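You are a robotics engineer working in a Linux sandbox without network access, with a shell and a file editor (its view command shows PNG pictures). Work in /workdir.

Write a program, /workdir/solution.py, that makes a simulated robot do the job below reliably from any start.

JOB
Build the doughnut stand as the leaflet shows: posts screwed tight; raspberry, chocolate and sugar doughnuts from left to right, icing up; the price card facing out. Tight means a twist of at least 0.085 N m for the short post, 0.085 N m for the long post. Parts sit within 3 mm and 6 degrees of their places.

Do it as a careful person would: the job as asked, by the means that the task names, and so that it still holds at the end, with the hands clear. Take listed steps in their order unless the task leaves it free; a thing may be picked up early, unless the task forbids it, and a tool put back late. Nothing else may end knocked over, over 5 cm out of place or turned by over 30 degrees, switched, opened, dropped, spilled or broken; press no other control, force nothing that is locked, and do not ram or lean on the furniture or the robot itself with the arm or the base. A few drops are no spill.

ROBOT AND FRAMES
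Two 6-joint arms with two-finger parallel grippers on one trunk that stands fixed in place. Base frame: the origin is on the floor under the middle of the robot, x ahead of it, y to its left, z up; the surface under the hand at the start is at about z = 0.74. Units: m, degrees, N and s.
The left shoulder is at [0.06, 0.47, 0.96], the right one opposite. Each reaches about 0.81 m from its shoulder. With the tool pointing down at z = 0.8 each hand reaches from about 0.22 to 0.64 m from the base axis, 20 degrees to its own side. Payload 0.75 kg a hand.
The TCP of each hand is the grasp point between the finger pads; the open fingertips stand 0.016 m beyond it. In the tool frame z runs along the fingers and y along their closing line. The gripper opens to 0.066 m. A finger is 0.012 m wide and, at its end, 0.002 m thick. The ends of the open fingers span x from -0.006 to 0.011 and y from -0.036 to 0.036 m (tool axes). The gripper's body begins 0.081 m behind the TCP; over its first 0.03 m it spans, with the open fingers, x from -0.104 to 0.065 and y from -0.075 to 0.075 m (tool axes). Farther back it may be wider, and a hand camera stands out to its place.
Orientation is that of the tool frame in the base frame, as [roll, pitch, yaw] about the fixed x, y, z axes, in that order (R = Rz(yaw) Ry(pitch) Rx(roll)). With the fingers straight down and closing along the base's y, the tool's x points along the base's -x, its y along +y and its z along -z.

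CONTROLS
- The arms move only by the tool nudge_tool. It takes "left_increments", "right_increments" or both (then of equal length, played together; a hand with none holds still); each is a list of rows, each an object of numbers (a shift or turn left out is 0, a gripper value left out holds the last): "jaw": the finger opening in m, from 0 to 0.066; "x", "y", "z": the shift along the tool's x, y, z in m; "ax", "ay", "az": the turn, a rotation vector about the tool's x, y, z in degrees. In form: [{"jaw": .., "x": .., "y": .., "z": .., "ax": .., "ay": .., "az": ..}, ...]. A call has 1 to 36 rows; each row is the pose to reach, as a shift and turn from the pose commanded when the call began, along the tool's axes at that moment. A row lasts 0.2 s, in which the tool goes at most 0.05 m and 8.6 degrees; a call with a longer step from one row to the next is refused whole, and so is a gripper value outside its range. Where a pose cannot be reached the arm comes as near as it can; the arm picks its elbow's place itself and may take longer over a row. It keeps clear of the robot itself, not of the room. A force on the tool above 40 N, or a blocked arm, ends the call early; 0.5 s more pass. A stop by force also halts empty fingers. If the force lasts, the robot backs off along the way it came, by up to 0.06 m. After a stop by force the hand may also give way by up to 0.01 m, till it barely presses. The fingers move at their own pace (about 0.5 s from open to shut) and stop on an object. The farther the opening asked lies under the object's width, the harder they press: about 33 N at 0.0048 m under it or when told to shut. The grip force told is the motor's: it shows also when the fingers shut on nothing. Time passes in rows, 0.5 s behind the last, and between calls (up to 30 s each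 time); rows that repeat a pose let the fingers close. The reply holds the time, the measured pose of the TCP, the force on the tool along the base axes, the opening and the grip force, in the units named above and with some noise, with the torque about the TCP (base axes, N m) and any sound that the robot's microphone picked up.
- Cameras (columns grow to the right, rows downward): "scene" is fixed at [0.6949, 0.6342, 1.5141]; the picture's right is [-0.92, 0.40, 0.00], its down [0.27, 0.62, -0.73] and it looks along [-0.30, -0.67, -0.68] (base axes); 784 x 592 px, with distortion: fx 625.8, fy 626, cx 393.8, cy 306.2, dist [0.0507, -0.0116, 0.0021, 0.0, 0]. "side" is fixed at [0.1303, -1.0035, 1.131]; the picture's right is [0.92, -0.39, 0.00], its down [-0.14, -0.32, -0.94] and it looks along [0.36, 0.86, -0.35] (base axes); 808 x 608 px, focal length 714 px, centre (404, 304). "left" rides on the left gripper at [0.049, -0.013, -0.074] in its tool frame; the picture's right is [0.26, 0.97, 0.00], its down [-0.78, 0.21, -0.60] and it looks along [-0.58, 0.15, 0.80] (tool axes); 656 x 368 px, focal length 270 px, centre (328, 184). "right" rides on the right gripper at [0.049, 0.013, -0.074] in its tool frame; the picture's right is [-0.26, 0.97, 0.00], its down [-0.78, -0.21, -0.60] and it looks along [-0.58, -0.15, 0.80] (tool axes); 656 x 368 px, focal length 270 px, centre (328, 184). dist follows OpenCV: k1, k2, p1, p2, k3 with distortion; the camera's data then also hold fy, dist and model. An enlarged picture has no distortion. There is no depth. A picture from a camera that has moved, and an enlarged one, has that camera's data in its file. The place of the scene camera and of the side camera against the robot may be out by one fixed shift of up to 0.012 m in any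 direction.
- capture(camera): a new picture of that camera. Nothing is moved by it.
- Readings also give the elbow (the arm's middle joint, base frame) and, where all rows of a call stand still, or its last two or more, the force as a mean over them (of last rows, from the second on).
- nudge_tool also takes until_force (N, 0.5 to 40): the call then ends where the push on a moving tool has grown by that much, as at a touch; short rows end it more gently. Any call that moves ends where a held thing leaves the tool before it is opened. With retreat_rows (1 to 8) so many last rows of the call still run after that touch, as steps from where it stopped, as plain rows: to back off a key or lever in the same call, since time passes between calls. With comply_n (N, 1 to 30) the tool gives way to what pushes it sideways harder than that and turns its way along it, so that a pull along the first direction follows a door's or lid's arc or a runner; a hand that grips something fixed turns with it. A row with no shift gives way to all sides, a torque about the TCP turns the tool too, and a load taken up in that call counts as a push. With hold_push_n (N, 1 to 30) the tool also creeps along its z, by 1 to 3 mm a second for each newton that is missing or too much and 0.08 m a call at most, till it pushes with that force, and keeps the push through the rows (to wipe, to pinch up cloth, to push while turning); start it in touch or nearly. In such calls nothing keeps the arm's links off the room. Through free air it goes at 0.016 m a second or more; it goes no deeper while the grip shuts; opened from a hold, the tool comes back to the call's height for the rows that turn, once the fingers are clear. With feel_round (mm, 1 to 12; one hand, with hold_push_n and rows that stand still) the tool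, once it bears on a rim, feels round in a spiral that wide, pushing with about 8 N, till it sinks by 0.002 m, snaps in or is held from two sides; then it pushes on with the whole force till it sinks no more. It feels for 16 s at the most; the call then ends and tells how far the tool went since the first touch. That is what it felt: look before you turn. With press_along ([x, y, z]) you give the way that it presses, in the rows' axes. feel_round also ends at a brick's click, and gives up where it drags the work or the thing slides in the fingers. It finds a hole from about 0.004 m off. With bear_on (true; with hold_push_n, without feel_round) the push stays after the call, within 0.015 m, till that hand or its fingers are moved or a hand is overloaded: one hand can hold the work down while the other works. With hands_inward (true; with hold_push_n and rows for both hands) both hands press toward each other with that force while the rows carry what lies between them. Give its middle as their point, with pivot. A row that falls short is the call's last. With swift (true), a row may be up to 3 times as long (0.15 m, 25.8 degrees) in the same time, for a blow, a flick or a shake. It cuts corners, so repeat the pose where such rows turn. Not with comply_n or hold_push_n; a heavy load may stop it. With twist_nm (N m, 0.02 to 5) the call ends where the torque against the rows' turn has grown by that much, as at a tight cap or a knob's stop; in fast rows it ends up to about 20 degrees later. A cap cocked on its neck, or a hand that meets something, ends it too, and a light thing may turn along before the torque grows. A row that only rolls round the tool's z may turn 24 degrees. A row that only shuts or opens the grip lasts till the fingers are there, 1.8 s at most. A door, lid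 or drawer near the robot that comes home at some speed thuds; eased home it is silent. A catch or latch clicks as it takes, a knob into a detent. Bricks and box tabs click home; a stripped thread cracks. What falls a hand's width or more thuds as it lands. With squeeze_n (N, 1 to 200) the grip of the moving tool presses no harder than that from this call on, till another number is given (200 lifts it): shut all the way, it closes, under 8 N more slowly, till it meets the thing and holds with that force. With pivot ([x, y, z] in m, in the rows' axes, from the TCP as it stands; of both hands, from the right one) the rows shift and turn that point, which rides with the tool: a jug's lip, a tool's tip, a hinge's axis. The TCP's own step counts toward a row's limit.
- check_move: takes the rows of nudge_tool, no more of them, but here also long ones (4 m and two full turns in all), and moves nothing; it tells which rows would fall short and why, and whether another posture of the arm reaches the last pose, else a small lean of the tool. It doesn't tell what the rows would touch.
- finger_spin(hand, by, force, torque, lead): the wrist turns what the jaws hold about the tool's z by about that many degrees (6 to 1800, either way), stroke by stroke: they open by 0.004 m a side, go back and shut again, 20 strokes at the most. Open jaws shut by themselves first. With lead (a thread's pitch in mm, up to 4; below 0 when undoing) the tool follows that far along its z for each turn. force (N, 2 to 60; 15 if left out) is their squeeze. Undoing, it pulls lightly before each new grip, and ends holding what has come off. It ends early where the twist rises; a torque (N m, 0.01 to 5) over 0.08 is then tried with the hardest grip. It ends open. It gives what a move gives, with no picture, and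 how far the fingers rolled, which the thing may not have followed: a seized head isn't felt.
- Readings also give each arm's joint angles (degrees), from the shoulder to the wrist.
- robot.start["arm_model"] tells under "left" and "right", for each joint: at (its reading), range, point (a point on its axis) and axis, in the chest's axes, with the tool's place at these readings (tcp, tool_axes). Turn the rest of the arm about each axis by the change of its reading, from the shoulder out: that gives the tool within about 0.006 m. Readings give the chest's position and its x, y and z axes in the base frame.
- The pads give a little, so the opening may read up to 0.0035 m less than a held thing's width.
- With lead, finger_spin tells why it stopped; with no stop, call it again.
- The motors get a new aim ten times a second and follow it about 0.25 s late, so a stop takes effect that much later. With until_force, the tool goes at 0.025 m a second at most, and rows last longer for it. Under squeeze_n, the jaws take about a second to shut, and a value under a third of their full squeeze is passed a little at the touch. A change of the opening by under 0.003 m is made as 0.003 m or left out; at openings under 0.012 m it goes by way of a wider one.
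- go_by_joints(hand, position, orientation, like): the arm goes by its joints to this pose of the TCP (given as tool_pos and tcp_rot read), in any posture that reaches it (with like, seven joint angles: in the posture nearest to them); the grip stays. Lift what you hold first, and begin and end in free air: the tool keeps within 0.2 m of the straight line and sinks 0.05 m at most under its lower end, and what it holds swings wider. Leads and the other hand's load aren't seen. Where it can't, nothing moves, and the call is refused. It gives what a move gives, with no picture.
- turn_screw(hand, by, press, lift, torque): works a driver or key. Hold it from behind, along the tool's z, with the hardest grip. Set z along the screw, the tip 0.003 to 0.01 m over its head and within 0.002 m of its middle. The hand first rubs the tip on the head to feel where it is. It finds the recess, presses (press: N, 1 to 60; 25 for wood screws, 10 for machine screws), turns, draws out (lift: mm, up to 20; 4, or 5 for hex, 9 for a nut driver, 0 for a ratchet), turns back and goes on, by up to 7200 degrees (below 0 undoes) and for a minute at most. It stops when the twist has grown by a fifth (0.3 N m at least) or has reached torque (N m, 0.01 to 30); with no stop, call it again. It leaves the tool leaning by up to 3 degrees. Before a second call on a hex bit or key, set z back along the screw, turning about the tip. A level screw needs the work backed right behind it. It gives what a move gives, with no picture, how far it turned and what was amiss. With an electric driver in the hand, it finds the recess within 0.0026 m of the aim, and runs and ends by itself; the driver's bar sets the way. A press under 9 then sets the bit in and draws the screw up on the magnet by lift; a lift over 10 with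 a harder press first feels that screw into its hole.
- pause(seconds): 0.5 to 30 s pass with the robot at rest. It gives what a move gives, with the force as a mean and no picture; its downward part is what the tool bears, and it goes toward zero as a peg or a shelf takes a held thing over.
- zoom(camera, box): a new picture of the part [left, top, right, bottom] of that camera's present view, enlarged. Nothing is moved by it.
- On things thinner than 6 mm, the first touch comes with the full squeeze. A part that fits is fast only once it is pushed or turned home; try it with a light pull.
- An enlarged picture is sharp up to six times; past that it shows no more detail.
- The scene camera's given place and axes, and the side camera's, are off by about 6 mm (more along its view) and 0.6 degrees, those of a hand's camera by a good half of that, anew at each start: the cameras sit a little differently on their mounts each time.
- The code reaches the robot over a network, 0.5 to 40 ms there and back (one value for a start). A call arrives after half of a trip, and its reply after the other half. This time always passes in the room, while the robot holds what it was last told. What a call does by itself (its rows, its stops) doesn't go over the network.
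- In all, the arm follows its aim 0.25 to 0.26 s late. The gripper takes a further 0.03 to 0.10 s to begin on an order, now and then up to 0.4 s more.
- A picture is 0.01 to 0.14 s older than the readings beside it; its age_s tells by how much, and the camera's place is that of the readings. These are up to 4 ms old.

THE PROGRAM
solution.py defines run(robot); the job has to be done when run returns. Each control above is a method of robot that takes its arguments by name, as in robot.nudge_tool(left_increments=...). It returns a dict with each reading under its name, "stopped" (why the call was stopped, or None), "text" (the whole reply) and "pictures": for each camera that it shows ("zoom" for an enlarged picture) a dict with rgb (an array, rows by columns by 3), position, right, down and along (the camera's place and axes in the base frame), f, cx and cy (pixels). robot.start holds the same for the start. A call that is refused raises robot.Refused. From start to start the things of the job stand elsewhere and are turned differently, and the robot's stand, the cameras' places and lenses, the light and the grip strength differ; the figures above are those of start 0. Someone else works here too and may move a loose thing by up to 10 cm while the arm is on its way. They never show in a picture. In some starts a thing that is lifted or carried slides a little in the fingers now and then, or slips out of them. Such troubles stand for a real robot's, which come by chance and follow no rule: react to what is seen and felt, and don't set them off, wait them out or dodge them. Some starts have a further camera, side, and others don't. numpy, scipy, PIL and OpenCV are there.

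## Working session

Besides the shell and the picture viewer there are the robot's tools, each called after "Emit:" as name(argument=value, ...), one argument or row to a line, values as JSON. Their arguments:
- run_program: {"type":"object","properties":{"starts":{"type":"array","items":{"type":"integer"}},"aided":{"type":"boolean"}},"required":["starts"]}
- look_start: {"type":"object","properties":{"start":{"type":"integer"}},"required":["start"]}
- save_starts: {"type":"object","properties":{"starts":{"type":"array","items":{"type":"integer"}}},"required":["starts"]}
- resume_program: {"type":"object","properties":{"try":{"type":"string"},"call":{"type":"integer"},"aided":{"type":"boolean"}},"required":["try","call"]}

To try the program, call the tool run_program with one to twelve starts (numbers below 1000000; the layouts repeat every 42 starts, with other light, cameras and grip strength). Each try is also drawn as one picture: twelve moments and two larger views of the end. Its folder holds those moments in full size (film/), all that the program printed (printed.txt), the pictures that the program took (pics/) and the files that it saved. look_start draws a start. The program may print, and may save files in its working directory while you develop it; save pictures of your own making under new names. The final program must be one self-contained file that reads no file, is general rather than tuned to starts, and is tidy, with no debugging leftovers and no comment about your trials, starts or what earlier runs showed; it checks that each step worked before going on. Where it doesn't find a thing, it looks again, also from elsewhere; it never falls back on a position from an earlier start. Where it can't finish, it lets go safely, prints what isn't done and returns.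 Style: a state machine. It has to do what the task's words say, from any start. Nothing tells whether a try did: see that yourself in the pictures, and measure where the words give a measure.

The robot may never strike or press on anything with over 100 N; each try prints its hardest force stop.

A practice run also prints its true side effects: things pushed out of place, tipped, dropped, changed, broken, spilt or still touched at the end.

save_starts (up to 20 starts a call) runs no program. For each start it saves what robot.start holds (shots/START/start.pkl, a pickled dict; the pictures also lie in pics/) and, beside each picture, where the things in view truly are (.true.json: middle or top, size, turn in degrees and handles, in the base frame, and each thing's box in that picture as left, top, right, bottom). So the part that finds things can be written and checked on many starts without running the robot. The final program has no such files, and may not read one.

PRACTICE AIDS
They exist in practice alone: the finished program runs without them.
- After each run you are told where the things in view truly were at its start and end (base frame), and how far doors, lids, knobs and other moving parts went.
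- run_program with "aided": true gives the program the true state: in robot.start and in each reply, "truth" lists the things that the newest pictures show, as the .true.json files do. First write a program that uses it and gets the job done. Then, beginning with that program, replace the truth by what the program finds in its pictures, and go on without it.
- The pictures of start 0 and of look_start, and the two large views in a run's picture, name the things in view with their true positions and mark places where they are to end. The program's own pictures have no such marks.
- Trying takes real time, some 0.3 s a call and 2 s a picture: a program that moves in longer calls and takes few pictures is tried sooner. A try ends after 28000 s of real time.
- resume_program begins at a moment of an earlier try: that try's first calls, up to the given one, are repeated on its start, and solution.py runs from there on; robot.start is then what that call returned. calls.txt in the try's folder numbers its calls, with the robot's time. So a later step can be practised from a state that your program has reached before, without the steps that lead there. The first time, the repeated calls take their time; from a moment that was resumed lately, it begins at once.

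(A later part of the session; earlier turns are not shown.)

```bash
cd /workdir && cat src/50_stand* src/55_calib* dev/ed.py dev/hook.py dev/build.py dev/resume.py dev/common.py; ls runs | tail -20
```

```text
# ---------------------------------------------------------------- the marble base, and calibration on it
EDGE_ROUNDING = 0.0006
SLAB_SHAPE = block(np.r_[-SLAB[:2] / 2, -SLAB[2]] + EDGE_ROUNDING, np.r_[SLAB[:2] / 2, 0.0] - EDGE_ROUNDING)
VEIN_CELL = 0.0005
VEIN_GRID = np.stack(np.meshgrid(np.arange(-0.145, 0.145, VEIN_CELL), np.arange(-0.075, 0.075, VEIN_CELL), [0.0],
                                 indexing="ij"), -1)[:, :, 0]


def rate_slab(view):
    return view.white, view.ground


def vein_image(view, camera):
    """The marble's top as seen from above: its veins, and where it is in plain sight."""
    pixels = view.project(VEIN_GRID, camera)
    grey = np.log(view.sample(view.rgb.mean(2, dtype=np.float32), pixels) + 20.0)
    clear = (view.sample(view.white * view.open, pixels) > 0.5).astype(np.uint8)
    clear = cv2.morphologyEx(clear, cv2.MORPH_CLOSE, np.ones((5, 5), np.uint8)) > 0
    clear &= np.all(np.abs(VEIN_GRID[..., :2]) < SLAB[:2] / 2 - 0.003, axis=-1)
    for stud in STUDS:
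        slant = (stud - camera[:3, 3])[:2] * STUD_HEIGHT / max(camera[2, 3] - STUD_HEIGHT, 0.02)
        clear &= flat_distance(VEIN_GRID, stud[:2] + slant / 2) > np.linalg.norm(slant) / 2 + 0.005
    weight = clear.astype(np.float32)
    level = cv2.GaussianBlur(grey * weight, (0, 0), 8) / (cv2.GaussianBlur(weight, (0, 0), 8) + 1e-4)
    return (cv2.GaussianBlur(grey, (0, 0), 1) - level) * weight, weight


def match_veins(view, camera, veins, reach):
    """Points of the marble and their pixels, by matching patches of its veins."""
    image, weight = (np.pad(layer, reach) for layer in vein_image(view, camera))
    half, points, seen = 16, [], []
    for i in range(half + 20, veins.shape[0] - half - 20, half):
        for j in range(half + 20, veins.shape[1] - half - 20, half):
            patch = veins[i - half:i + half + 1, j - half:j + half + 1]
            window = np.s_[i - half:i + half + 1 + 2 * reach, j - half:j + half + 1 + 2 * reach]
            if np.isnan(patch).any() or patch.std() < 0.02 or weight[window].sum() < 0.95 * patch.size:
                continue
            match = cv2.matchTemplate(image[window], patch, cv2.TM_CCOEFF_NORMED)
            a, b = np.unravel_index(match.argmax(), match.shape)
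            if match[a, b] < 0.75 or not (0 < a < 2 * reach and 0 < b < 2 * reach):
                continue
            near = match[a - 1:a + 2, b - 1:b + 2]
            mixed = (near[2, 2] + near[0, 0] - near[0, 2] - near[2, 0]) / 4
            curve = [[near[0, 1] - 2 * near[1, 1] + near[2, 1], mixed], [mixed, near[1, 0] - 2 * near[1, 1] + near[1, 2]]]
            if np.linalg.eigvalsh(curve)[1] > -0.004:
                continue
            fine = np.linalg.solve(curve, [(near[0, 1] - near[2, 1]) / 2, (near[1, 0] - near[1, 2]) / 2])
            points.append(VEIN_GRID[i, j])
            seen.append(VEIN_GRID[i, j] + np.r_[np.array([a, b]) - reach + np.clip(fine, -1, 1), 0.0] * VEIN_CELL)
    return np.array(points), view.project(np.reshape(seen, (-1, 3)), camera)


def fit_veins(view, guess, veins, spread, reaches=(16, 4)):
    """The slab's pose that makes its veins fit the view, and the number of patches that agree."""
    spread, state, camera, agreeing = np.asarray(spread, float), np.zeros(6), view.pose, 0
    for reach in reaches:
        points, pixels = match_veins(view, inverse(guess @ from_twist(state * spread)) @ camera, veins, reach)
        if len(points) < 6:
            return guess, 0

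        def residuals(x, noise):
            placed = apply(guess @ from_twist(x * spread), points)
            scaled = (view.project(placed, camera) - pixels).ravel() / noise
            return np.r_[np.sign(scaled) * np.sqrt(np.log1p(scaled ** 2)), x]

        fine = 0.3 * view.focal / 270
        for noise in (0.5 * reach * fine, fine):
            fit = least_squares(residuals, state, args=(noise,), method="lm", max_nfev=150)
            state = fit.x
        agreeing = int(np.sum(np.abs(fit.fun[:-6]).reshape(-1, 2).max(1) < 1.5))
    return guess @ from_twist(state * spread), agreeing


def fingertip_edges(views):
    """Points along the two fingertips, and the pixels and normals of their edges in the views."""
    sample = views[0]
    brightest = np.max([view.smooth.mean(2) for view in views], axis=0)
    mount = sample.arm.mount()
    points, hits, normals = [], [], []
    for side in (-1, 1):
        tips = np.array([[x, side * WIDE_OPEN / 2, FINGERTIP[2]] for x in np.linspace(0.001, 0.006, 5)])
        pixels = sample.project(tips, mount)
        along = (pixels[-1] - pixels[0]) / np.linalg.norm(pixels[-1] - pixels[0])
        normal = np.array([along[1], -along[0]]) * side
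        steps = np.arange(-30, 30.1, 0.5)
        profile = sample.sample(brightest, pixels[:, None] + steps[None, :, None] * normal).mean(0)
        rise = np.gradient(profile)
        top = int(np.clip(rise.argmax(), 3, len(steps) - 4))
        edge = np.average(steps[top - 3:top + 4], weights=np.maximum(rise[top - 3:top + 4], 1e-6))
        points.append(tips[2])
        hits.append(pixels[2] + edge * normal)
        normals.append(normal)
    return np.array(points), np.array(hits), np.array(normals)


ERROR_SPREAD = np.array([1.0, 1.0, 1.0, 3.0, 3.0, 3.0, 0.1, 0.15, 0.3, 0.004, 0.004, 0.006, 0.4, 0.4, 0.4])
SIGHTING_NOISE = np.array([0.00025, 0.00025, 0.0005, 0.12, 0.12, 0.06])


def calibrate(arms, sightings, stands, tips):
    """Fits the arms' errors and the slab's poses to the sightings (view, camera on the slab, pose number)."""
    def unpack(x):
        errors = {arm: x[15 * k:15 * k + 15] * ERROR_SPREAD for k, arm in enumerate(arms)}
        moves = x[15 * len(arms):].reshape(-1, 3) * (0.05, 0.05, 10.0)
        return errors, [stand @ pose((dx, dy, 0.0), rot_z(turn)) for stand, (dx, dy, turn) in zip(stands, moves)]

    def residuals(x):
        errors, slabs = unpack(x)
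        parts = [x]
        for view, camera, number in sightings:
            miss = to_twist(inverse(slabs[number]) @ view.pose_with(errors[view.arm]) @ inverse(camera))
            scaled = miss / SIGHTING_NOISE
            parts.append(scaled / (1 + scaled @ scaled / 40) ** 0.25)
        for view, (points, hits, normals) in tips:
            placed = view.project(points, view.arm.mount(errors[view.arm]))
            parts.append(np.sum((placed - hits) * normals, axis=1) / 0.7)
        return np.concatenate(parts)

    start = np.r_[np.concatenate([arm.errors / ERROR_SPREAD for arm in arms]), np.zeros(3 * len(stands))]
    fit = least_squares(residuals, start, method="lm", max_nfev=40 * len(start))
    errors, slabs = unpack(fit.x)
    for arm in arms:
        arm.errors = errors[arm]
    return slabs, np.sqrt(np.mean(fit.fun[len(start):] ** 2))


def calibration_poses(arm, stand, obstacles, count):
    """Views of the slab that tell most about the arm's errors, in a short order."""
    random, points, choices = np.random.default_rng(0), hand_points(WIDE_OPEN), []
    bearing, corners = heading(stand[:3, 3] - arm.shoulder), apply(stand, SLAB_SHAPE)
    for _ in range(6000):
        rotation = (tool_rotation(bearing + random.uniform(-70, 70), random.uniform(-15, 50))
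                    @ rot_z(random.uniform(-160, 160)))
        tool = tool_seeing(arm, stand[:3, 3], random.uniform(0.21, 0.36), rotation, random.uniform(70, 130))
        camera = tool @ arm.mount()
        q = arm.joints_for(tool)
        if q is None or q[4] < 20 or q[2] < 30:
            continue
        sight = camera[:3, 3] - stand[:3, 3]
        local = apply(inverse(camera), corners)
        if (lean(sight / np.linalg.norm(sight)) < 50 and np.min(local[:, 1] / local[:, 2]) > -0.80
                and clearance(apply(tool, points), obstacles) > 0.03):
            choices.append(q)
        if len(choices) == 200:
            break
    slopes = []
    for q in choices:
        back = inverse(arm.tool_at(q) @ arm.mount()) @ stand
        moves = [inverse(stand) @ arm.tool_at(q, errors) @ arm.mount(errors) @ back
                 for errors in arm.errors + 0.1 * np.diag(ERROR_SPREAD)]
        own = np.array([to_twist(move) for move in moves]).T / 0.1
        slopes.append(np.hstack([own, np.diag((0.01, 0.01, 0, 0, 0, 2.0))[:, [0, 1, 5]]]) / SIGHTING_NOISE[:, None])
    known, chosen = np.eye(18), []
    while len(chosen) < min(count, len(choices)):
        gains = [np.linalg.slogdet(known + slope.T @ slope)[1] * (k not in chosen) for k, slope in enumerate(slopes)]
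        chosen.append(int(np.argmax(gains)))
        known += slopes[chosen[-1]].T @ slopes[chosen[-1]]
    left, order = [choices[k] for k in chosen], [arm.q]
    while left:
        order.append(left.pop(int(np.argmin([np.abs(q - order[-1]).max() for q in left]))))
    return order[1:]


class Stand:
    """The marble base: where it is, what its veins look like, and the sightings that calibrate the arms."""

    def __init__(self, arms):
        self.arms, self.poses, self.veins = arms, [], None
        self.sightings, self.tips, self.pose = [], {}, None

    def place(self, local):
        return apply(self.pose, local)

    def locate(self, view, guess):
        """The slab's pose as this view alone shows it, or None."""
        for attempt in range(2):
            start = spot_slab(Atlas([view]))[0] if attempt else guess
            if start is None:
                return None
            found, support = fit_shape([view], SLAB_SHAPE, start, (0.03, 0.03, 0.02, 5, 5, 8), rate_slab,
                                       (0.035, 0.015, 0.006, 0.003, 0.002), count=200)
            if self.veins is None and support > 0.75 and abs(wrap(heading(found[:, 0]) - heading(guess[:, 0]))) < 30:
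                return found
            if self.veins is not None and support > 0.4:
                found, agreeing = fit_veins(view, found, self.veins, (0.01, 0.01, 0.01, 3, 3, 3), (8, 3))
                if agreeing >= 25:
                    return found
        return None

    def track(self, view):
        """The slab's pose as it shows from here, which takes out what is left of the arm's errors; None if unseen."""
        found, agreeing = fit_veins(view, self.pose, self.veins, (0.004, 0.004, 0.001, 0.01, 0.01, 0.4))
        return found if agreeing >= 8 else None

    def learn_veins(self, views, cameras):
        """Merges the views into one picture of the veins; returns the cameras, now placed by it."""
        for _ in range(2):
            images = [vein_image(view, camera) for view, camera in zip(views, cameras)]
            weight = sum(weight for _, weight in images)
            veins = sum(image for image, _ in images) / np.maximum(weight, 1)
            self.veins = np.where(weight > 0, veins, np.nan).astype(np.float32)
            cameras = [inverse(fit_veins(view, view.pose @ inverse(camera), self.veins, (0.01, 0.01, 0.01, 3, 3, 3),
                                         (5,))[0]) @ view.pose for view, camera in zip(views, cameras)]
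        return cameras

    def calibrate_on(self, views, guess, moved=True):
        """Adds views of the slab where it now lies, and fits the arms and its pose anew."""
        seen = [(view, self.locate(view, guess)) for view in views]
        cameras = [inverse(found) @ view.pose for view, found in seen if found is not None]
        views = [view for view, found in seen if found is not None]
        if len(views) < 0.6 * len(seen):
            raise Setback("the base does not show where it was expected")
        if self.veins is None:
            cameras = self.learn_veins(views, cameras)
        arm = views[0].arm
        if arm not in self.tips:
            self.tips[arm] = (views[0], fingertip_edges(views))
        poses = self.poses + [guess] * moved
        sightings = self.sightings + [(view, camera, len(poses) - 1) for view, camera in zip(views, cameras)]
        poses, misfit = calibrate(list(self.tips), sightings, poses, self.tips.values())
        self.sightings, self.poses, self.pose = sightings, poses, poses[-1]
        return misfit


def sub(f,a,b):
    f='/workdir/src/'+[x for x in __import__('os').listdir('/workdir/src') if x.startswith(str(f))][0]
    s=open(f).read(); assert s.count(a)==1,(f,a[:60],s.count(a)); open(f,'w').write(s.replace(a,b))
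def cut(f,a,b,new):
    f='/workdir/src/'+[x for x in __import__('os').listdir('/workdir/src') if x.startswith(str(f))][0]
    s=open(f).read();i=s.index(a);j=s.index(b,i);open(f,'w').write(s[:i]+new+s[j:])


# ================= dev hook
import pickle, time, traceback, sys
np.set_printoptions(precision=1, suppress=True, linewidth=250)
LOG, TAG, TRACE, NOW = [], [""], [], dict(t=0.0, n=0, truth=None)


class Logged:
    def __init__(self, robot):
        self._r, self.start, self.Refused = robot, robot.start, robot.Refused

    def __getattr__(self, name):
        def call(**kw):
            reply = getattr(self._r, name)(**kw)
            NOW["n"] += 1
            NOW["t"] = reply.get("t", NOW["t"])
            slim = {k: v for k, v in reply.items() if k not in ("pictures", "truth", "text")}
            if reply.get("truth"): NOW["truth"] = reply["truth"]
            if reply.get("sound"): say("SOUND", reply["sound"])
            if reply.get("stopped") and "torque grew" not in reply["stopped"]: say("STOP", reply["stopped"][:110])
            LOG.append(dict(kind="call", n=NOW["n"], name=name, kw=kw, reply=slim, truth=reply.get("truth")))
            return reply
        return call


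def nviews(): return sum(e["kind"] == "view" for e in LOG)
def say(*a): TRACE.append(f"{NOW['t']:.0f}s c{NOW['n']} v{nviews() - 1} " + " ".join(str(x) for x in a))
def mm(T): return to_twist(T) * [1e3, 1e3, 1e3, 1, 1, 1]
def note(**kw): LOG.append(dict(kind="note", view=nviews() - 1, **kw))
_view_init = View.__init__


def _logged_view(self, picture, arm=None):
    tint = arm.table_tint if arm else None
    _view_init(self, picture, arm)
    self.index = nviews()
    LOG.append(dict(kind="view", index=self.index, meta={k: v for k, v in picture.items() if k != "rgb"}, tag=TAG[0], tint=tint,
                    png=cv2.imencode(".png", self.rgb[..., ::-1])[1].tobytes(),
                    hand=arm and arm.hand, q=arm and arm.q.copy(), opening=arm and arm.opening, errors=arm and arm.errors.copy()))


View.__init__ = _logged_view


def wrap_call(owner, name, before=None, after=None, tag=False):
    if owner is not None and not hasattr(owner, name): return
    f = globals()[name] if owner is None else getattr(owner, name)
    def g(*a, **k):
        old = TAG[0]
        if tag: TAG[0] = name
        try:
            if before: before(*a, **k)
            r = f(*a, **k)
            if after: after(r, *a, **k)
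            return r
        finally: TAG[0] = old
    if owner is None: globals()[name] = g
    else: setattr(owner, name, g)


def _fit(r, t, views, guess, spread, reaches, **k):
    say("   fit", t.kind, "held" if k.get("frame") else "", mm(inverse(guess) @ r[0]), "s%.2f" % r[1])
    note(what="fit", thing=t.kind, views=[v.index for v in views], guess=guess, found=r[0], support=r[1], held=bool(k.get("frame")), tag=TAG[0], spread=spread, reaches=reaches)
def _veins(r, view, guess, *a, **k):
    if TAG[0] != "calibrate": say("   veins", r[1], mm(inverse(guess) @ r[0])[[0, 1, 2, 5]]); note(what="veins", guess=guess, found=r[0], n=r[1])
def _bench(r, b, atlas):
    say("bench", {k: len(b.loose(k)) for k in KINDS}, b.racked, "base", b.stand.pose[:2, 3] * 1e3, round(heading(b.stand.pose[:3, 0])))
    note(what="bench", views=[v.index for v in atlas.views], **state_of(b))
def state_of(b):
    d = {k: v for k, v in vars(b).items() if k not in ("stand", "things")}
    return pickle.loads(pickle.dumps(dict(d, pose=b.stand.pose, veins=b.stand.veins, things=[(t.kind, t.pose) for t in b.things])))
wrap_call(Thing, "fit", after=_fit)
def _held(r, t, view, held):
    say("   held", t.kind, (r[0][:3, 3] - held[:3, 3]) * 1e3, mm(r[0] @ inverse(held))[3:], "s%.2f" % r[1])
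    note(what="fit", thing=t.kind, views=[view.index], guess=held, found=r[0], support=r[1], held=True, tag=TAG[0])
wrap_call(Thing, "fit_held", after=_held)
wrap_call(None, "fit_veins", after=_veins)
wrap_call(Bench, "read", after=_bench)
wrap_call(Stand, "calibrate_on", after=lambda r, s, *a, **k: say("calibrated %.2f" % r, len(s.sightings)))
wrap_call(Fitter, "pick", tag=True, before=lambda f, a, t, r: say("pick", a.hand, t.kind, t.place * 1e3, "tilt %.0f az %.0f" % (lean(r[:, 2]), heading(-r[:, 0]))),
          after=lambda r, f, a, t, rot: say("   picked", r, a.opening, a.reply[a.hand + "_grip_force"]))
wrap_call(Fitter, "press", after=lambda r, f, e, s, d, p, *a, **k: say("   press %.1f of %.1f" % (r * 1e3, d * 1e3), (apply(f.arm.tool, p) - apply(e, p))[:2] * 1e3))
wrap_call(Fitter, "play", after=lambda r, *a: say("   play %.1f" % (r * 1e3)))
wrap_call(Arm, "roll", after=lambda r, a, d, pace=20, **k: d > 0 and d != 75 and say("   roll %.0f" % d, r, k, a.tool[:3, 3] * 1e3, a.reply[a.hand + "_grip_force"]))
wrap_call(Fitter, "drag", tag=True, before=lambda f, a, g, s: say("drag", a.hand, s * 1e3, "tilt %.0f" % lean(g[:3, 2])), after=lambda r, f, *a: say("   base", f.stand.pose[:2, 3] * 1e3, round(heading(f.stand.pose[:3, 0]))))
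wrap_call(Fitter, "set_down", tag=True, before=lambda f, s: say("set_down", s[:3, 3] * 1e3))
for _n in ("fit_disc", "stand_post", "tighten", "thread_ring", "insert_card", "survey", "calibrate", "find_base", "ferry", "right_post", "turn_over", "inspect"):
    wrap_call(Fitter, _n, tag=True, before=lambda f, *a, _n=_n, **k: say(_n, *[x for x in a if isinstance(x, int)]))
wrap_call(Job, "inspect", tag=True)
_print = print
def print(*a):
    _print(f"{NOW['t']:.0f}s", *a); say("PRINT", *a)
    if sys.exc_info()[2]: say("   at", " < ".join(f.name for f in traceback.extract_tb(sys.exc_info()[2])[::-1] if f.name not in ("g", "call")))


def dev_main(body):
    def run(robot):
        try:
            body(Logged(robot))
        except Exception:
            print(traceback.format_exc(limit=-3))
        _print("calls", NOW["n"], "t", NOW["t"], "views", nviews(), "cpu", round(time.process_time()))
        pickle.dump(LOG, open("log.pkl", "wb")); open("trace.txt", "w").write("\n".join(TRACE) + "\n")
    return run


def snapshot(job):
    f = job.fitter
    d = state_of(job.bench); d["veins"] = None
    d["extra"] = [{k: v for k, v in vars(t).items() if k not in ("rate", "shape")} for t in job.bench.things]
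    return dict(bench=d, arms=[{k: pickle.loads(pickle.dumps(getattr(a, k))) for k in ("errors", "lag_trim", "jaw", "table_tint", "command", "load")} for a in f.arms],
                arm=f.arms.index(f.arm), thing=f.thing and (f.thing.kind, f.thing.pose), held=f.held, call=NOW["n"] + NOW.get("base", 0))


def restore(robot, snap):
    robot.start = dict(robot.start, pictures={h: robot.capture(camera=h)["pictures"][h] for h in ("left", "right")})
    job = Job(robot); f, b = job.fitter, job.bench
    d = dict(snap["bench"])
    b.stand.pose, b.stand.veins = d.pop("pose"), d.pop("veins").astype(np.float32)
    b.things = [Thing(k, p) for k, p in d.pop("things")]
    for t, e in zip(b.things, d.pop("extra", [])): vars(t).update(e)
    vars(b).update(d)
    for a, s in zip(f.arms, snap["arms"]): vars(a).update(s); b.stand.tips[a] = None
    f.arm, f.thing, f.held = f.arms[snap["arm"]], snap["thing"] and Thing(*snap["thing"]), snap["held"]
    NOW["base"] = snap["call"]; job.surveys = 1
    note(what="bench", views=[], **state_of(b))
    return job


wrap_call(Job, "next_step", after=lambda r, j: (note(what="snap", state=r.name, **snapshot(j)), say("== call", NOW["n"] + NOW.get("base", 0), r.name)))


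def full(robot):
    if "SNAP" in globals():
        job = restore(robot, SNAP); survey = job.states[State.SURVEY]
        def once():
            job.states[State.SURVEY] = survey
            return job.next_step()
        job.states[State.SURVEY] = once
    else:
        job = Job(robot)
    try: job.work()
    finally: note(what="end", **state_of(job.bench))


run = dev_main(full)
import sys;sys.path.insert(0,'/workdir/dev')
from common import source
s=source()
if len(sys.argv)>1:
    s+=open('/workdir/dev/hook.py').read()+''.join(open(f'/workdir/dev/{a}.py').read() for a in sys.argv[1:])
else: s=s.rstrip()+'\n'
compile(s,'solution.py','exec');open('/workdir/solution.py','w').write(s);print(len(s.splitlines()),'lines')
# resume.py RUN CALL [experiments]: builds solution.py that goes on from the last snapshot at or before CALL
import sys,pickle,zlib,base64,glob;sys.path.insert(0,'/workdir/dev')
import numpy as np
from common import source
def build(snap,names):
    blob=base64.b64encode(zlib.compress(pickle.dumps(snap))).decode()
    s=source()+open('/workdir/dev/hook.py').read()+f'\nimport zlib,base64\nSNAP=pickle.loads(zlib.decompress(base64.b64decode("{blob}")))\n'+''.join(open(f'/workdir/dev/{a}.py').read() for a in names)
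    compile(s,'solution.py','exec');open('/workdir/solution.py','w').write(s);print('resume at call',snap['call'],snap.get('state'),len(s)//1000,'kB')
if __name__=='__main__':
    log=pickle.load(open(sorted(glob.glob(f'/workdir/runs/{sys.argv[1]}*'))[-1]+'/log.pkl','rb'))
    snap=[e for e in log if e.get('what')=='snap' and e['call']<=int(sys.argv[2])][-1]
    snap['bench']['veins']=[e for e in log if e.get('what')=='bench'][-1]['veins'].astype(np.float16)
    build(snap,sys.argv[3:])
import glob,pickle,sys,json,os
import numpy as np
np.set_printoptions(precision=2,suppress=True,linewidth=200)
def source(parts=None):
    return ''.join(open(f).read() for f in sorted(glob.glob('/workdir/src/*.py')) if parts is None or int(os.path.basename(f)[:2])<=parts)
def lib(g,parts=None):
    src=source(parts);open('/tmp/sol_lib.py','w').write(src);exec(compile(src,'/tmp/sol_lib.py','exec'),g)
class Stub:
    class Refused(Exception):pass
    def __init__(s,n):s.start=pickle.load(open(f'/workdir/shots/{n}/start.pkl','rb'))
TRUTH=pickle.load(open('/workdir/dev/truth.pkl','rb'))

import cv2
class Run:
    """A logged try: views rebuilt offline."""
    def __init__(s,path,g,own_errors=True):
        s.path=path if '/' in path else sorted(glob.glob(f'/workdir/runs/{path}*'))[-1]
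        s.log=pickle.load(open(s.path+'/log.pkl','rb'));s.n=int(s.path.split('start')[-1]);s.g=g
        s.robot=Stub(s.n%42 if s.n%42<32 else 0)
        s.entries=[e for e in s.log if e['kind']=='view'];s.notes=[e for e in s.log if e['kind']=='note'];s.calls=[e for e in s.log if e['kind']=='call']
        s.arms={h:g['Arm'](s.robot,h) for h in('left','right')}
        for h,a in s.arms.items():
            es=[e for e in s.entries if e['hand']==h]
            if es:a.errors=es[-1]['errors'].copy()
    def rgb(s,i):return cv2.imdecode(np.frombuffer(s.entries[i]['png'],np.uint8),1)[...,::-1].copy()
    def view(s,i,then=False):
        e=s.entries[i];a=s.arms[e['hand']] if e['hand'] else None
        if a:
            a.q=e['q'];a.opening=e['opening'];a.table_tint=e['tint']
            if then:a.errors=e['errors'].copy()
        v=s.g['View'](dict(e['meta'],rgb=s.rgb(i)),a);v.index=i;return v
    def tagged(s,tag):return [e['index'] for e in s.entries if e['tag']==tag]
def sheet(ims,out,cols=3,w=520,labels=None):
    res=[]
    for k,im in enumerate(ims):
        im=np.asarray(im)
        if im.ndim==2:im=np.dstack([np.clip(im*255 if im.dtype!=np.uint8 else im,0,255).astype(np.uint8)]*3)
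        im=cv2.resize(im[...,::-1].copy(),(w,int(im.shape[0]*w/im.shape[1])),interpolation=cv2.INTER_AREA if im.shape[1]>w else cv2.INTER_CUBIC)
        cv2.putText(im,str(labels[k] if labels else k),(4,14),0,0.5,(0,255,255),1);res.append(im)
    rows=[]
    for i in range(0,len(res),cols):
        r=res[i:i+cols];h=max(x.shape[0] for x in r)
        rows.append(np.hstack([np.pad(x,((0,h-x.shape[0]),(0,0),(0,0))) for x in r]+[np.zeros((h,w,3),np.uint8)]*(cols-len(r))))
    cv2.imwrite('/workdir/out/'+out,np.vstack(rows))
020_start13
020_start18
020_start19
020_start2
020_start23
020_start28
021_start1
022_start1
022_start21
022_start4
023_start4
024_start4
025_start4
026_start21
026_start4
026_start5
027_start21
028_start21
028_start4
028_start5
```

```bash
cd /workdir && grep -v "veins\|   fit\|held" runs/028_start5/trace.txt | head -120; cat dev/t37.py dev/t28.py dev/t27.py
```

```text
0s c0 v-1 survey
28s c21 v8 calibrate
71s c38 v16 calibrated 0.91 8
106s c58 v25 calibrate
150s c76 v33 calibrated 0.90 16
150s c76 v33 bench {'disc': 3, 'card': 1, 'raspberry': 3, 'chocolate': 4, 'sugar': 3, 'short post': 2, 'long post': 1} ['long post', 'short post', 'short post'] base [427.6  74. ] -60
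150s c76 v33 == call 76 PLACE_BASE
150s c76 v33 drag left [-86.9 -23.3   0. ] tilt 20
201s c94 v34 STOP stopped in row 17 (left hand): the arm was blocked; the commanded pose is now the measured one
201s c94 v34 PRINT Setback in PLACE_BASE: the left arm was stopped: stopped in row 17 (left hand): the arm was blocked; the commanded pose is now the measured one
201s c94 v34    at send < follow < line < drag < place_base < work
207s c98 v34 survey
257s c135 v52 find_base
260s c137 v53 PRINT Setback in SURVEY: the card's holder is not in sight
260s c137 v53    at read_holder < read < survey < survey < work
266s c140 v53 survey
318s c178 v71 find_base
321s c180 v72 bench {'disc': 3, 'card': 1, 'raspberry': 3, 'chocolate': 4, 'sugar': 3, 'short post': 2, 'long post': 1} ['long post', 'short post', 'short post'] base [401.3  78.6] -65
321s c180 v72 == call 180 PLACE_BASE
321s c180 v72 drag left [ 7.8 29.   0. ] tilt 0
351s c195 v73 find_base
353s c197 v74    base [401.4 104.9] -68
353s c197 v74 == call 197 PLACE_BASE
353s c197 v74 drag left [-77.9 -45.    0. ] tilt 20
390s c218 v75 find_base
393s c220 v76    base [369.5  83.8] -83
393s c220 v76 == call 220 PLACE_BASE
393s c220 v76 drag left [ 0. 30.  0.] tilt 0
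413s c234 v77 find_base
416s c236 v78    base [366.8 107.3] -81
416s c236 v78 == call 236 DISCS
416s c236 v78 pick left disc [516. 500. 740.] tilt 0 az 10
428s c246 v81    picked True 0.0551 33.3
428s c246 v81 fit_disc 0
441s c258 v82    press 5.3 of 6.5 [ 0.9 -0.8]
444s c262 v82    press 16.7 of 17.0 [ 0.4 -0.3]
447s c264 v82 == call 264 DISCS
447s c264 v82 pick left disc [412. 492. 740.] tilt 0 az 10
458s c273 v85    picked True 0.0566 33.0
458s c273 v85 fit_disc 1
472s c287 v86    press 5.9 of 6.5 [-0.  -0.3]
476s c291 v86    press 16.9 of 17.0 [0.6 0.4]
478s c293 v86 == call 293 DISCS
478s c293 v86 ferry
481s c295 v87 pick left disc [612. 152. 740.] tilt 20 az -30
490s c304 v90    picked True 0.0566 32.6
490s c304 v90 set_down [548. 196. 740.]
496s c308 v90    press -0.5 of 0.0 [ 0.4 -1. ]
499s c310 v90 == call 310 DISCS
499s c310 v90 pick left disc [548.4 195.  740. ] tilt 0 az -30
509s c319 v93    picked True 0.0566 32.9
509s c319 v93 fit_disc 2
525s c336 v94    press 6.2 of 6.5 [-0.1  0.7]
529s c340 v94    press 16.8 of 17.0 [-0.1  0.4]
532s c342 v94 == call 342 POSTS
532s c342 v94 pick left long post [608.9 432.2 747.3] tilt 0 az -0
548s c353 v98    picked True 0.0125 33.1
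548s c353 v98 stand_post 1
560s c363 v99    press 2.8 of 8.0 [ 0.4 -0.5]
563s c366 v99    play 0.1
564s c368 v99    press 2.8 of 8.0 [ 0.4 -0.3]
567s c371 v99    play 1.0
570s c374 v99 == call 374 POSTS
570s c374 v99 tighten 1
652s c424 v100    roll 50 False {'twist_nm': 0.085} [388.8 111.6 875. ] 33.6
662s c431 v100    roll 35 True {} [389.1 111.7 873.9] 33.0
670s c436 v100    roll 35 True {} [388.4 109.9 874.2] 33.0
678s c442 v100    roll 35 True {} [388.8 110.5 874.3] 32.5
681s c444 v100 == call 444 POSTS
681s c444 v100 pick left short post [607.6 372.3 747.3] tilt 0 az 10
700s c455 v104    picked True 0.0125 33.1
700s c455 v104 stand_post 0
716s c472 v105    press 2.7 of 8.0 [-0.3 -0.4]
718s c475 v105    play 0.1
720s c477 v105    press 2.7 of 8.0 [-0.2 -0.5]
723s c480 v105    play 0.7
726s c483 v105 == call 483 POSTS
726s c483 v105 tighten 0
804s c536 v106    roll 50 False {'twist_nm': 0.085} [373.9 195.5 854.2] 32.8
812s c541 v106    roll 35 True {} [374.6 198.1 854.8] 32.8
820s c547 v106    roll 35 True {} [373.7 194.4 854.3] 33.2
828s c551 v106    roll 35 True {} [373.8 195.  854.4] 33.7
830s c553 v106 == call 553 POSTS
830s c553 v106 pick left short post [606.4 312.3 747.3] tilt 0 az -40
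850s c567 v110    picked True 0.0122 32.4
850s c567 v110 stand_post 2
864s c580 v111    press 2.8 of 8.0 [-0.2 -1. ]
866s c583 v111    play 0.9
868s c585 v111    press 3.0 of 8.0 [-0.1 -1.1]
870s c588 v111    play 0.6
874s c591 v111 == call 591 POSTS
874s c591 v111 tighten 2
954s c647 v112    roll 50 False {'twist_nm': 0.085} [402.9  28.4 853.2] 33.0
964s c655 v112    roll 35 True {} [403.1  27.7 855.2] 33.3
972s c660 v112    roll 35 True {} [403.8  28.8 853. ] 33.1
980s c665 v112    roll 35 True {} [402.7  26.7 853.8] 32.8
983s c667 v112 == call 667 DOUGHNUTS
983s c667 v112 ferry
995s c670 v113 pick right raspberry [ 472. -224.  746.] tilt 0 az 40
1006s c680 v116    picked True 0.0502 2.6
1006s c680 v116 set_down [ 388. -136.  746.]
1012s c684 v116    press -1.4 of 0.0 [-1.3  0.3]
1015s c686 v116 == call 686 DOUGHNUTS
1015s c686 v116 pick left raspberry [ 386.7 -135.7  746. ] tilt 30 az -60
1040s c699 v119    picked True 0.049 4.0
1040s c699 v119 thread_ring 0
1055s c707 v121 == call 707 DOUGHNUTS
1055s c707 v121 ferry
1067s c710 v122 pick right raspberry [ 396. -400.  740.] tilt 0 az 30
1078s c719 v125    picked True 0.0498 3.3
1078s c719 v125 set_down [ 388. -136.  746.]
1085s c723 v125    press -1.1 of 0.0 [1.3 1. ]
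1088s c725 v125 == call 725 DOUGHNUTS
1088s c725 v125 pick left raspberry [ 389.3 -135.   746. ] tilt 30 az -60
1108s c735 v128    picked True 0.0483 3.1
1108s c735 v128 thread_ring 0
1125s c746 v130 == call 746 DOUGHNUTS
1125s c746 v130 ferry
1137s c749 v131 pick right raspberry [ 704.  -256.   740.4] tilt 30 az -0
1149s c758 v134    picked True 0.0498 3.5
from common import *
lib(globals())
r=Run(sys.argv[1],globals());h=sys.argv[2];a=r.arms[h];cmd=None
for c in r.calls:
    p=c['reply'];k=c['kw']
    if c['name']=='go_by_joints' and k['hand']==h: cmd=pose(k['position'],Rotation.from_euler('xyz',k['orientation'],degrees=True).as_matrix())
    if h+'_increments' in k and cmd is not None:
        row=k[h+'_increments'][-1];cmd=cmd@from_twist([row[x] for x in('x','y','z','ax','ay','az')])
    if int(sys.argv[3])<=c['n']<=int(sys.argv[4]) and h+'_force' in p:
        a.take_reading(p);print(c['n'],len(k.get(h+'_increments',[])),'cmd-tool',((cmd[:3,3]-p[h+'_tool_pos'])*1e3).round(0),'dq',(a.backward(cmd)-a.q).round(1),p[h+'_force'],(np.array(p[h+'_tool_pos'])*1e3).round(0))
from common import *
lib(globals())
ang=np.radians(np.arange(0,360,1.5))[:,None];tub=np.radians(np.arange(-10,150,4))[None,:]
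rad=0.0195+0.009*np.cos(tub)
SURF=np.stack([rad*np.cos(ang),rad*np.sin(ang),0.0105*(1+np.sin(tub))+0*ang],-1)
NORM=np.stack([np.cos(tub)*np.cos(ang),np.cos(tub)*np.sin(ang),np.sin(tub)+0*ang],-1)
def detail(v):
    g=np.log(v.smooth+10).mean(2)
    return g-cv2.GaussianBlur(g,(0,0),5)
def facing(v,P):
    ray=apply(inverse(P),v.pose[:3,3])-SURF;ray/=np.linalg.norm(ray,axis=-1,keepdims=True)
    return (np.sum(ray*NORM,-1)>0.35)&(v.sample(v.open,v.project(apply(P,SURF)))>0.99)
TR={'028_start21':([0.386,0.079,46],[(311,32),(311,31),(310,33),(370,96),(370,95),(370,96),(370,97),(430,157),(429,159),(429,159)],[(311,33.5),(370.5,94.8),(429.3,156)]),
'028_start4':([0.397,0.12,-8],[(316,153),(316,154),(314,155),(400,142),(399,144),(400,144),(401,142),(486,131),(486,131),(485,131)],[(316,153.8),(400,142),(484.4,129.7)]),
'028_start5':([0,0,-80],[(374,197),(374,194),(371,196),(388,111),(387,110),(386,112),(388,110),(402,26)],[(372.4,194.3),(387,111.5),(402,27.7)]),
'026_start21':([0.386,0.077,46],[(311,33),(310,29),(310,33),(371,93),(370,94),(371,95),(370,95),(431,156),(430,157),(430,157)],[(311,32),(370,93),(429,154.5)]),
    '026_start4':([0.395,0.122,-8],[(317,157),(313,154),(313,156),(397,143),(396,143),(398,143),(397,143),(480,132),(484,134),(482,134)],[(314,156.3),(398,144),(483,131.5)])}
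ims=[]
for name in sys.argv[1:]:
    r=Run(name,globals());log=r.log;cnt=0
    for i,e in enumerate(log):
        if e['kind']=='note' and e.get('what')=='veins' and r.entries[e['view']]['tag']=='thread_ring' and r.entries[e['view']+1]['tag'] in ('thread_ring','find_base') :
            hand=r.entries[e['view']]['hand'];arm=r.arms[hand]
            fs=[x for x in log[:i] if x.get('what')=='fit']
            f=fs[-1];held=f['found'] if f['support']>=0.5 else f['guess']
            pre=[x for x in fs if not x['held']][-1];v0=r.view(pre['views'][-1]);P0=pre['found']
            S=e['found'];v=r.view(e['view']+1+(e['n']<8))
            k=FLAVOURS.index(f['thing']);st=STUDS[k];level=cnt-(0,3,7)[k]
            G=v.arm.tool_at(v.q)@pose((0,0,0.035))@held
            G=levelled(G,MARBLE+DISC_HEIGHT+level*RING_HEIGHT+S[2,3]-MARBLE);G[:2,3]=apply(S,st)[:2]
            G=G@pose(rotation=rot_z(-heading(P0[:3,0]))@P0[:3,:3])
            mask=v.open.copy();px=v.project(apply(S@pose(st+(DISC_HEIGHT)*UP),lathe([(0.008,(level+0.7)*RING_HEIGHT),(0.008,POST_LENGTHS[POSTS[k]])],16)))
            cv2.fillConvexPoly(mask,cv2.convexHull(px.astype(np.int32)),0);v.open=mask
            m=facing(v0,P0)&facing(v,G);pts=SURF[m][None]
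            ref=v0.sample(detail(v0),v0.project(apply(P0,pts)))[0];ref=(ref-ref.mean())/ref.std();d1=detail(v);cam=v.pose
            def score(x):
                s=v.sample(d1,v.project(apply(G@pose((x[0]*1e-3,x[1]*1e-3,0),rot_z(x[2])),pts),cam))[0]
                return np.mean(ref*(s-s.mean())/s.std())
            grid=[(a,b,c) for a in np.arange(-5,5.1,0.7) for b in np.arange(-5,5.1,0.7) for c in (-6,-3,0,3,6)]
            sc=[score(x) for x in grid];x=grid[int(np.argmax(sc))]
            from scipy.optimize import minimize
            o=minimize(lambda x:-score(x),x,method='Nelder-Mead',options=dict(xatol=0.03,initial_simplex=np.array(x)+np.vstack([np.zeros(3),np.diag([.4,.4,1.5])])))
            off=(inverse(S)@G)[:3,:3]@np.r_[o.x[:2],0]
            vh=r.view(e['view']);shape=apply(held,RING_SHAPE)-PAD;mid=shape.mean(0);shape=mid+(shape-mid)*(1.025,(vh.opening+0.0025)/(2*RING_RADIUS),1)
            fy=fit_shape([vh],shape,pose(PAD),(0.0015,0.003,0.0005,0.1,0.3,0.01),rate_ring,(0.006,0.002,0.001),frame=lambda _:vh.arm.mount())[0][1,3]*1e3+held[1,3]*1e3
            tr=TR[name];t=rot_z(-tr[0][2])[:2,:2]@(np.array(tr[1][cnt])-tr[2][k])
            for c in log[i:]:
                if c['kind']=='call' and c['name']=='nudge_tool':
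                    if c['kw'][hand+'_increments'][0]['jaw']>0.05:
                        q=arm.q;arm.take_reading(c['reply']);po=(apply(inverse(S)@arm.tool,held[:3,3])-st)*1e3;dq=arm.q-q;arm.q=q;break
                    arm.take_reading(c['reply'])
            T=inverse(S)@arm.tool;p=(apply(T,held[:3,3])-st)*1e3;az=heading(-T[:3,0])
            loc=lambda d:(rot_z(-az)[:2,:2]@d[:2]).round(1)
            print(f['thing'][:4],e['view'],hand[0],'seen',loc(off),'truth',loc(t),'pred',loc(p),'open',loc(po),'held x %.1f %.1f %.1f'%tuple(1e3*x for x in (fs[-2]['guess'][0,3],fs[-2]['found'][0,3],held[0,3])),'ncc %.2f'%-o.fun,'drop %.0f'%(p[2]-9-21*level),'tilt %.0f'%lean(T[:3,2]))
            cnt+=1
from common import *
lib(globals())
ang=np.radians(np.arange(0,360,1.5))[:,None];tub=np.radians(np.arange(-10,150,4))[None,:]
rad=0.0195+0.009*np.cos(tub)
SURF=np.stack([rad*np.cos(ang),rad*np.sin(ang),0.0105*(1+np.sin(tub))+0*ang],-1)
NORM=np.stack([np.cos(tub)*np.cos(ang),np.cos(tub)*np.sin(ang),np.sin(tub)+0*ang],-1)
def detail(v):
    g=np.log(v.smooth+10).mean(2)
    return g-cv2.GaussianBlur(g,(0,0),5)
def facing(v,P):
    ray=apply(inverse(P),v.pose[:3,3])-SURF;ray/=np.linalg.norm(ray,axis=-1,keepdims=True)
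    return (np.sum(ray*NORM,-1)>0.35)&(v.sample(v.open,v.project(apply(P,SURF)))>0.99)
TR={'026_start21':([0.386,0.077,46],[(311,33),(310,29),(310,33),(371,93),(370,94),(371,95),(370,95),(431,156),(430,157),(430,157)],[(311,32),(370,93),(429,154.5)]),
    '026_start4':([0.395,0.122,-8],[(317,157),(313,154),(313,156),(397,143),(396,143),(398,143),(397,143),(480,132),(484,134),(482,134)],[(314,156.3),(398,144),(483,131.5)])}
ims=[]
for name in sys.argv[1:]:
    r=Run(name,globals());log=r.log;cnt=0
    for i,e in enumerate(log):
        if e['kind']=='note' and e.get('what')=='veins' and r.entries[e['view']]['tag']=='thread_ring' and r.entries[e['view']+1]['tag']=='thread_ring' and e['n']>=8:
            hand=r.entries[e['view']]['hand'];arm=r.arms[hand]
            fs=[x for x in log[:i] if x.get('what')=='fit']
            f=fs[-1];held=f['found'] if f['support']>=0.5 else f['guess']
            pre=[x for x in fs if not x['held']][-1];v0=r.view(pre['views'][-1]);P0=pre['found']
            S=e['found'];v=r.view(e['view']+1)
            k=FLAVOURS.index(f['thing']);st=STUDS[k];level=cnt-(0,3,7)[k]
            G=v.arm.tool_at(v.q)@pose((0,0,0.035))@held
            G=levelled(G,MARBLE+DISC_HEIGHT+level*RING_HEIGHT+S[2,3]-MARBLE);G[:2,3]=apply(S,st)[:2]
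            G=G@pose(rotation=rot_z(-heading(P0[:3,0]))@P0[:3,:3])
            mask=v.open.copy();px=v.project(apply(S@pose(st+(DISC_HEIGHT)*UP),lathe([(0.008,(level+0.7)*RING_HEIGHT),(0.008,POST_LENGTHS[POSTS[k]])],16)))
            cv2.fillConvexPoly(mask,cv2.convexHull(px.astype(np.int32)),0);v.open=mask
            m=facing(v0,P0)&facing(v,G);pts=SURF[m][None]
            ref=v0.sample(detail(v0),v0.project(apply(P0,pts)))[0];ref=(ref-ref.mean())/ref.std();d1=detail(v);cam=v.pose
            def score(x):
                s=v.sample(d1,v.project(apply(G@pose((x[0]*1e-3,x[1]*1e-3,0),rot_z(x[2])),pts),cam))[0]
                return np.mean(ref*(s-s.mean())/s.std())
            grid=[(a,b,c) for a in np.arange(-5,5.1,0.7) for b in np.arange(-5,5.1,0.7) for c in (-6,-3,0,3,6)]
            sc=[score(x) for x in grid];x=grid[int(np.argmax(sc))]
            from scipy.optimize import minimize
            o=minimize(lambda x:-score(x),x,method='Nelder-Mead',options=dict(xatol=0.03,initial_simplex=np.array(x)+np.vstack([np.zeros(3),np.diag([.4,.4,1.5])])))
            off=(inverse(S)@G)[:3,:3]@np.r_[o.x[:2],0]
            tr=TR[name];t=rot_z(-tr[0][2])[:2,:2]@(np.array(tr[1][cnt])-tr[2][k])
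            for c in log[i:]:
                if c['kind']=='call':
                    if c['kw'][hand+'_increments'][0]['jaw']>0.05:break
                    arm.take_reading(c['reply'])
            T=inverse(S)@arm.tool;p=(apply(T,held[:3,3])-st)*1e3;az=heading(-T[:3,0])
            loc=lambda d:(rot_z(-az)[:2,:2]@d[:2]).round(1)
            print(f['thing'][:4],e['view'],hand[0],'ncc %.2f'%-o.fun,'spin %.1f'%o.x[2],'| tool-az frame: seen',loc(off),'truth',loc(t),'pred',loc(p),'drop %.0f'%(p[2]-9-21*level),'tilt %.0f'%lean(T[:3,2]))
            cnt+=1
```

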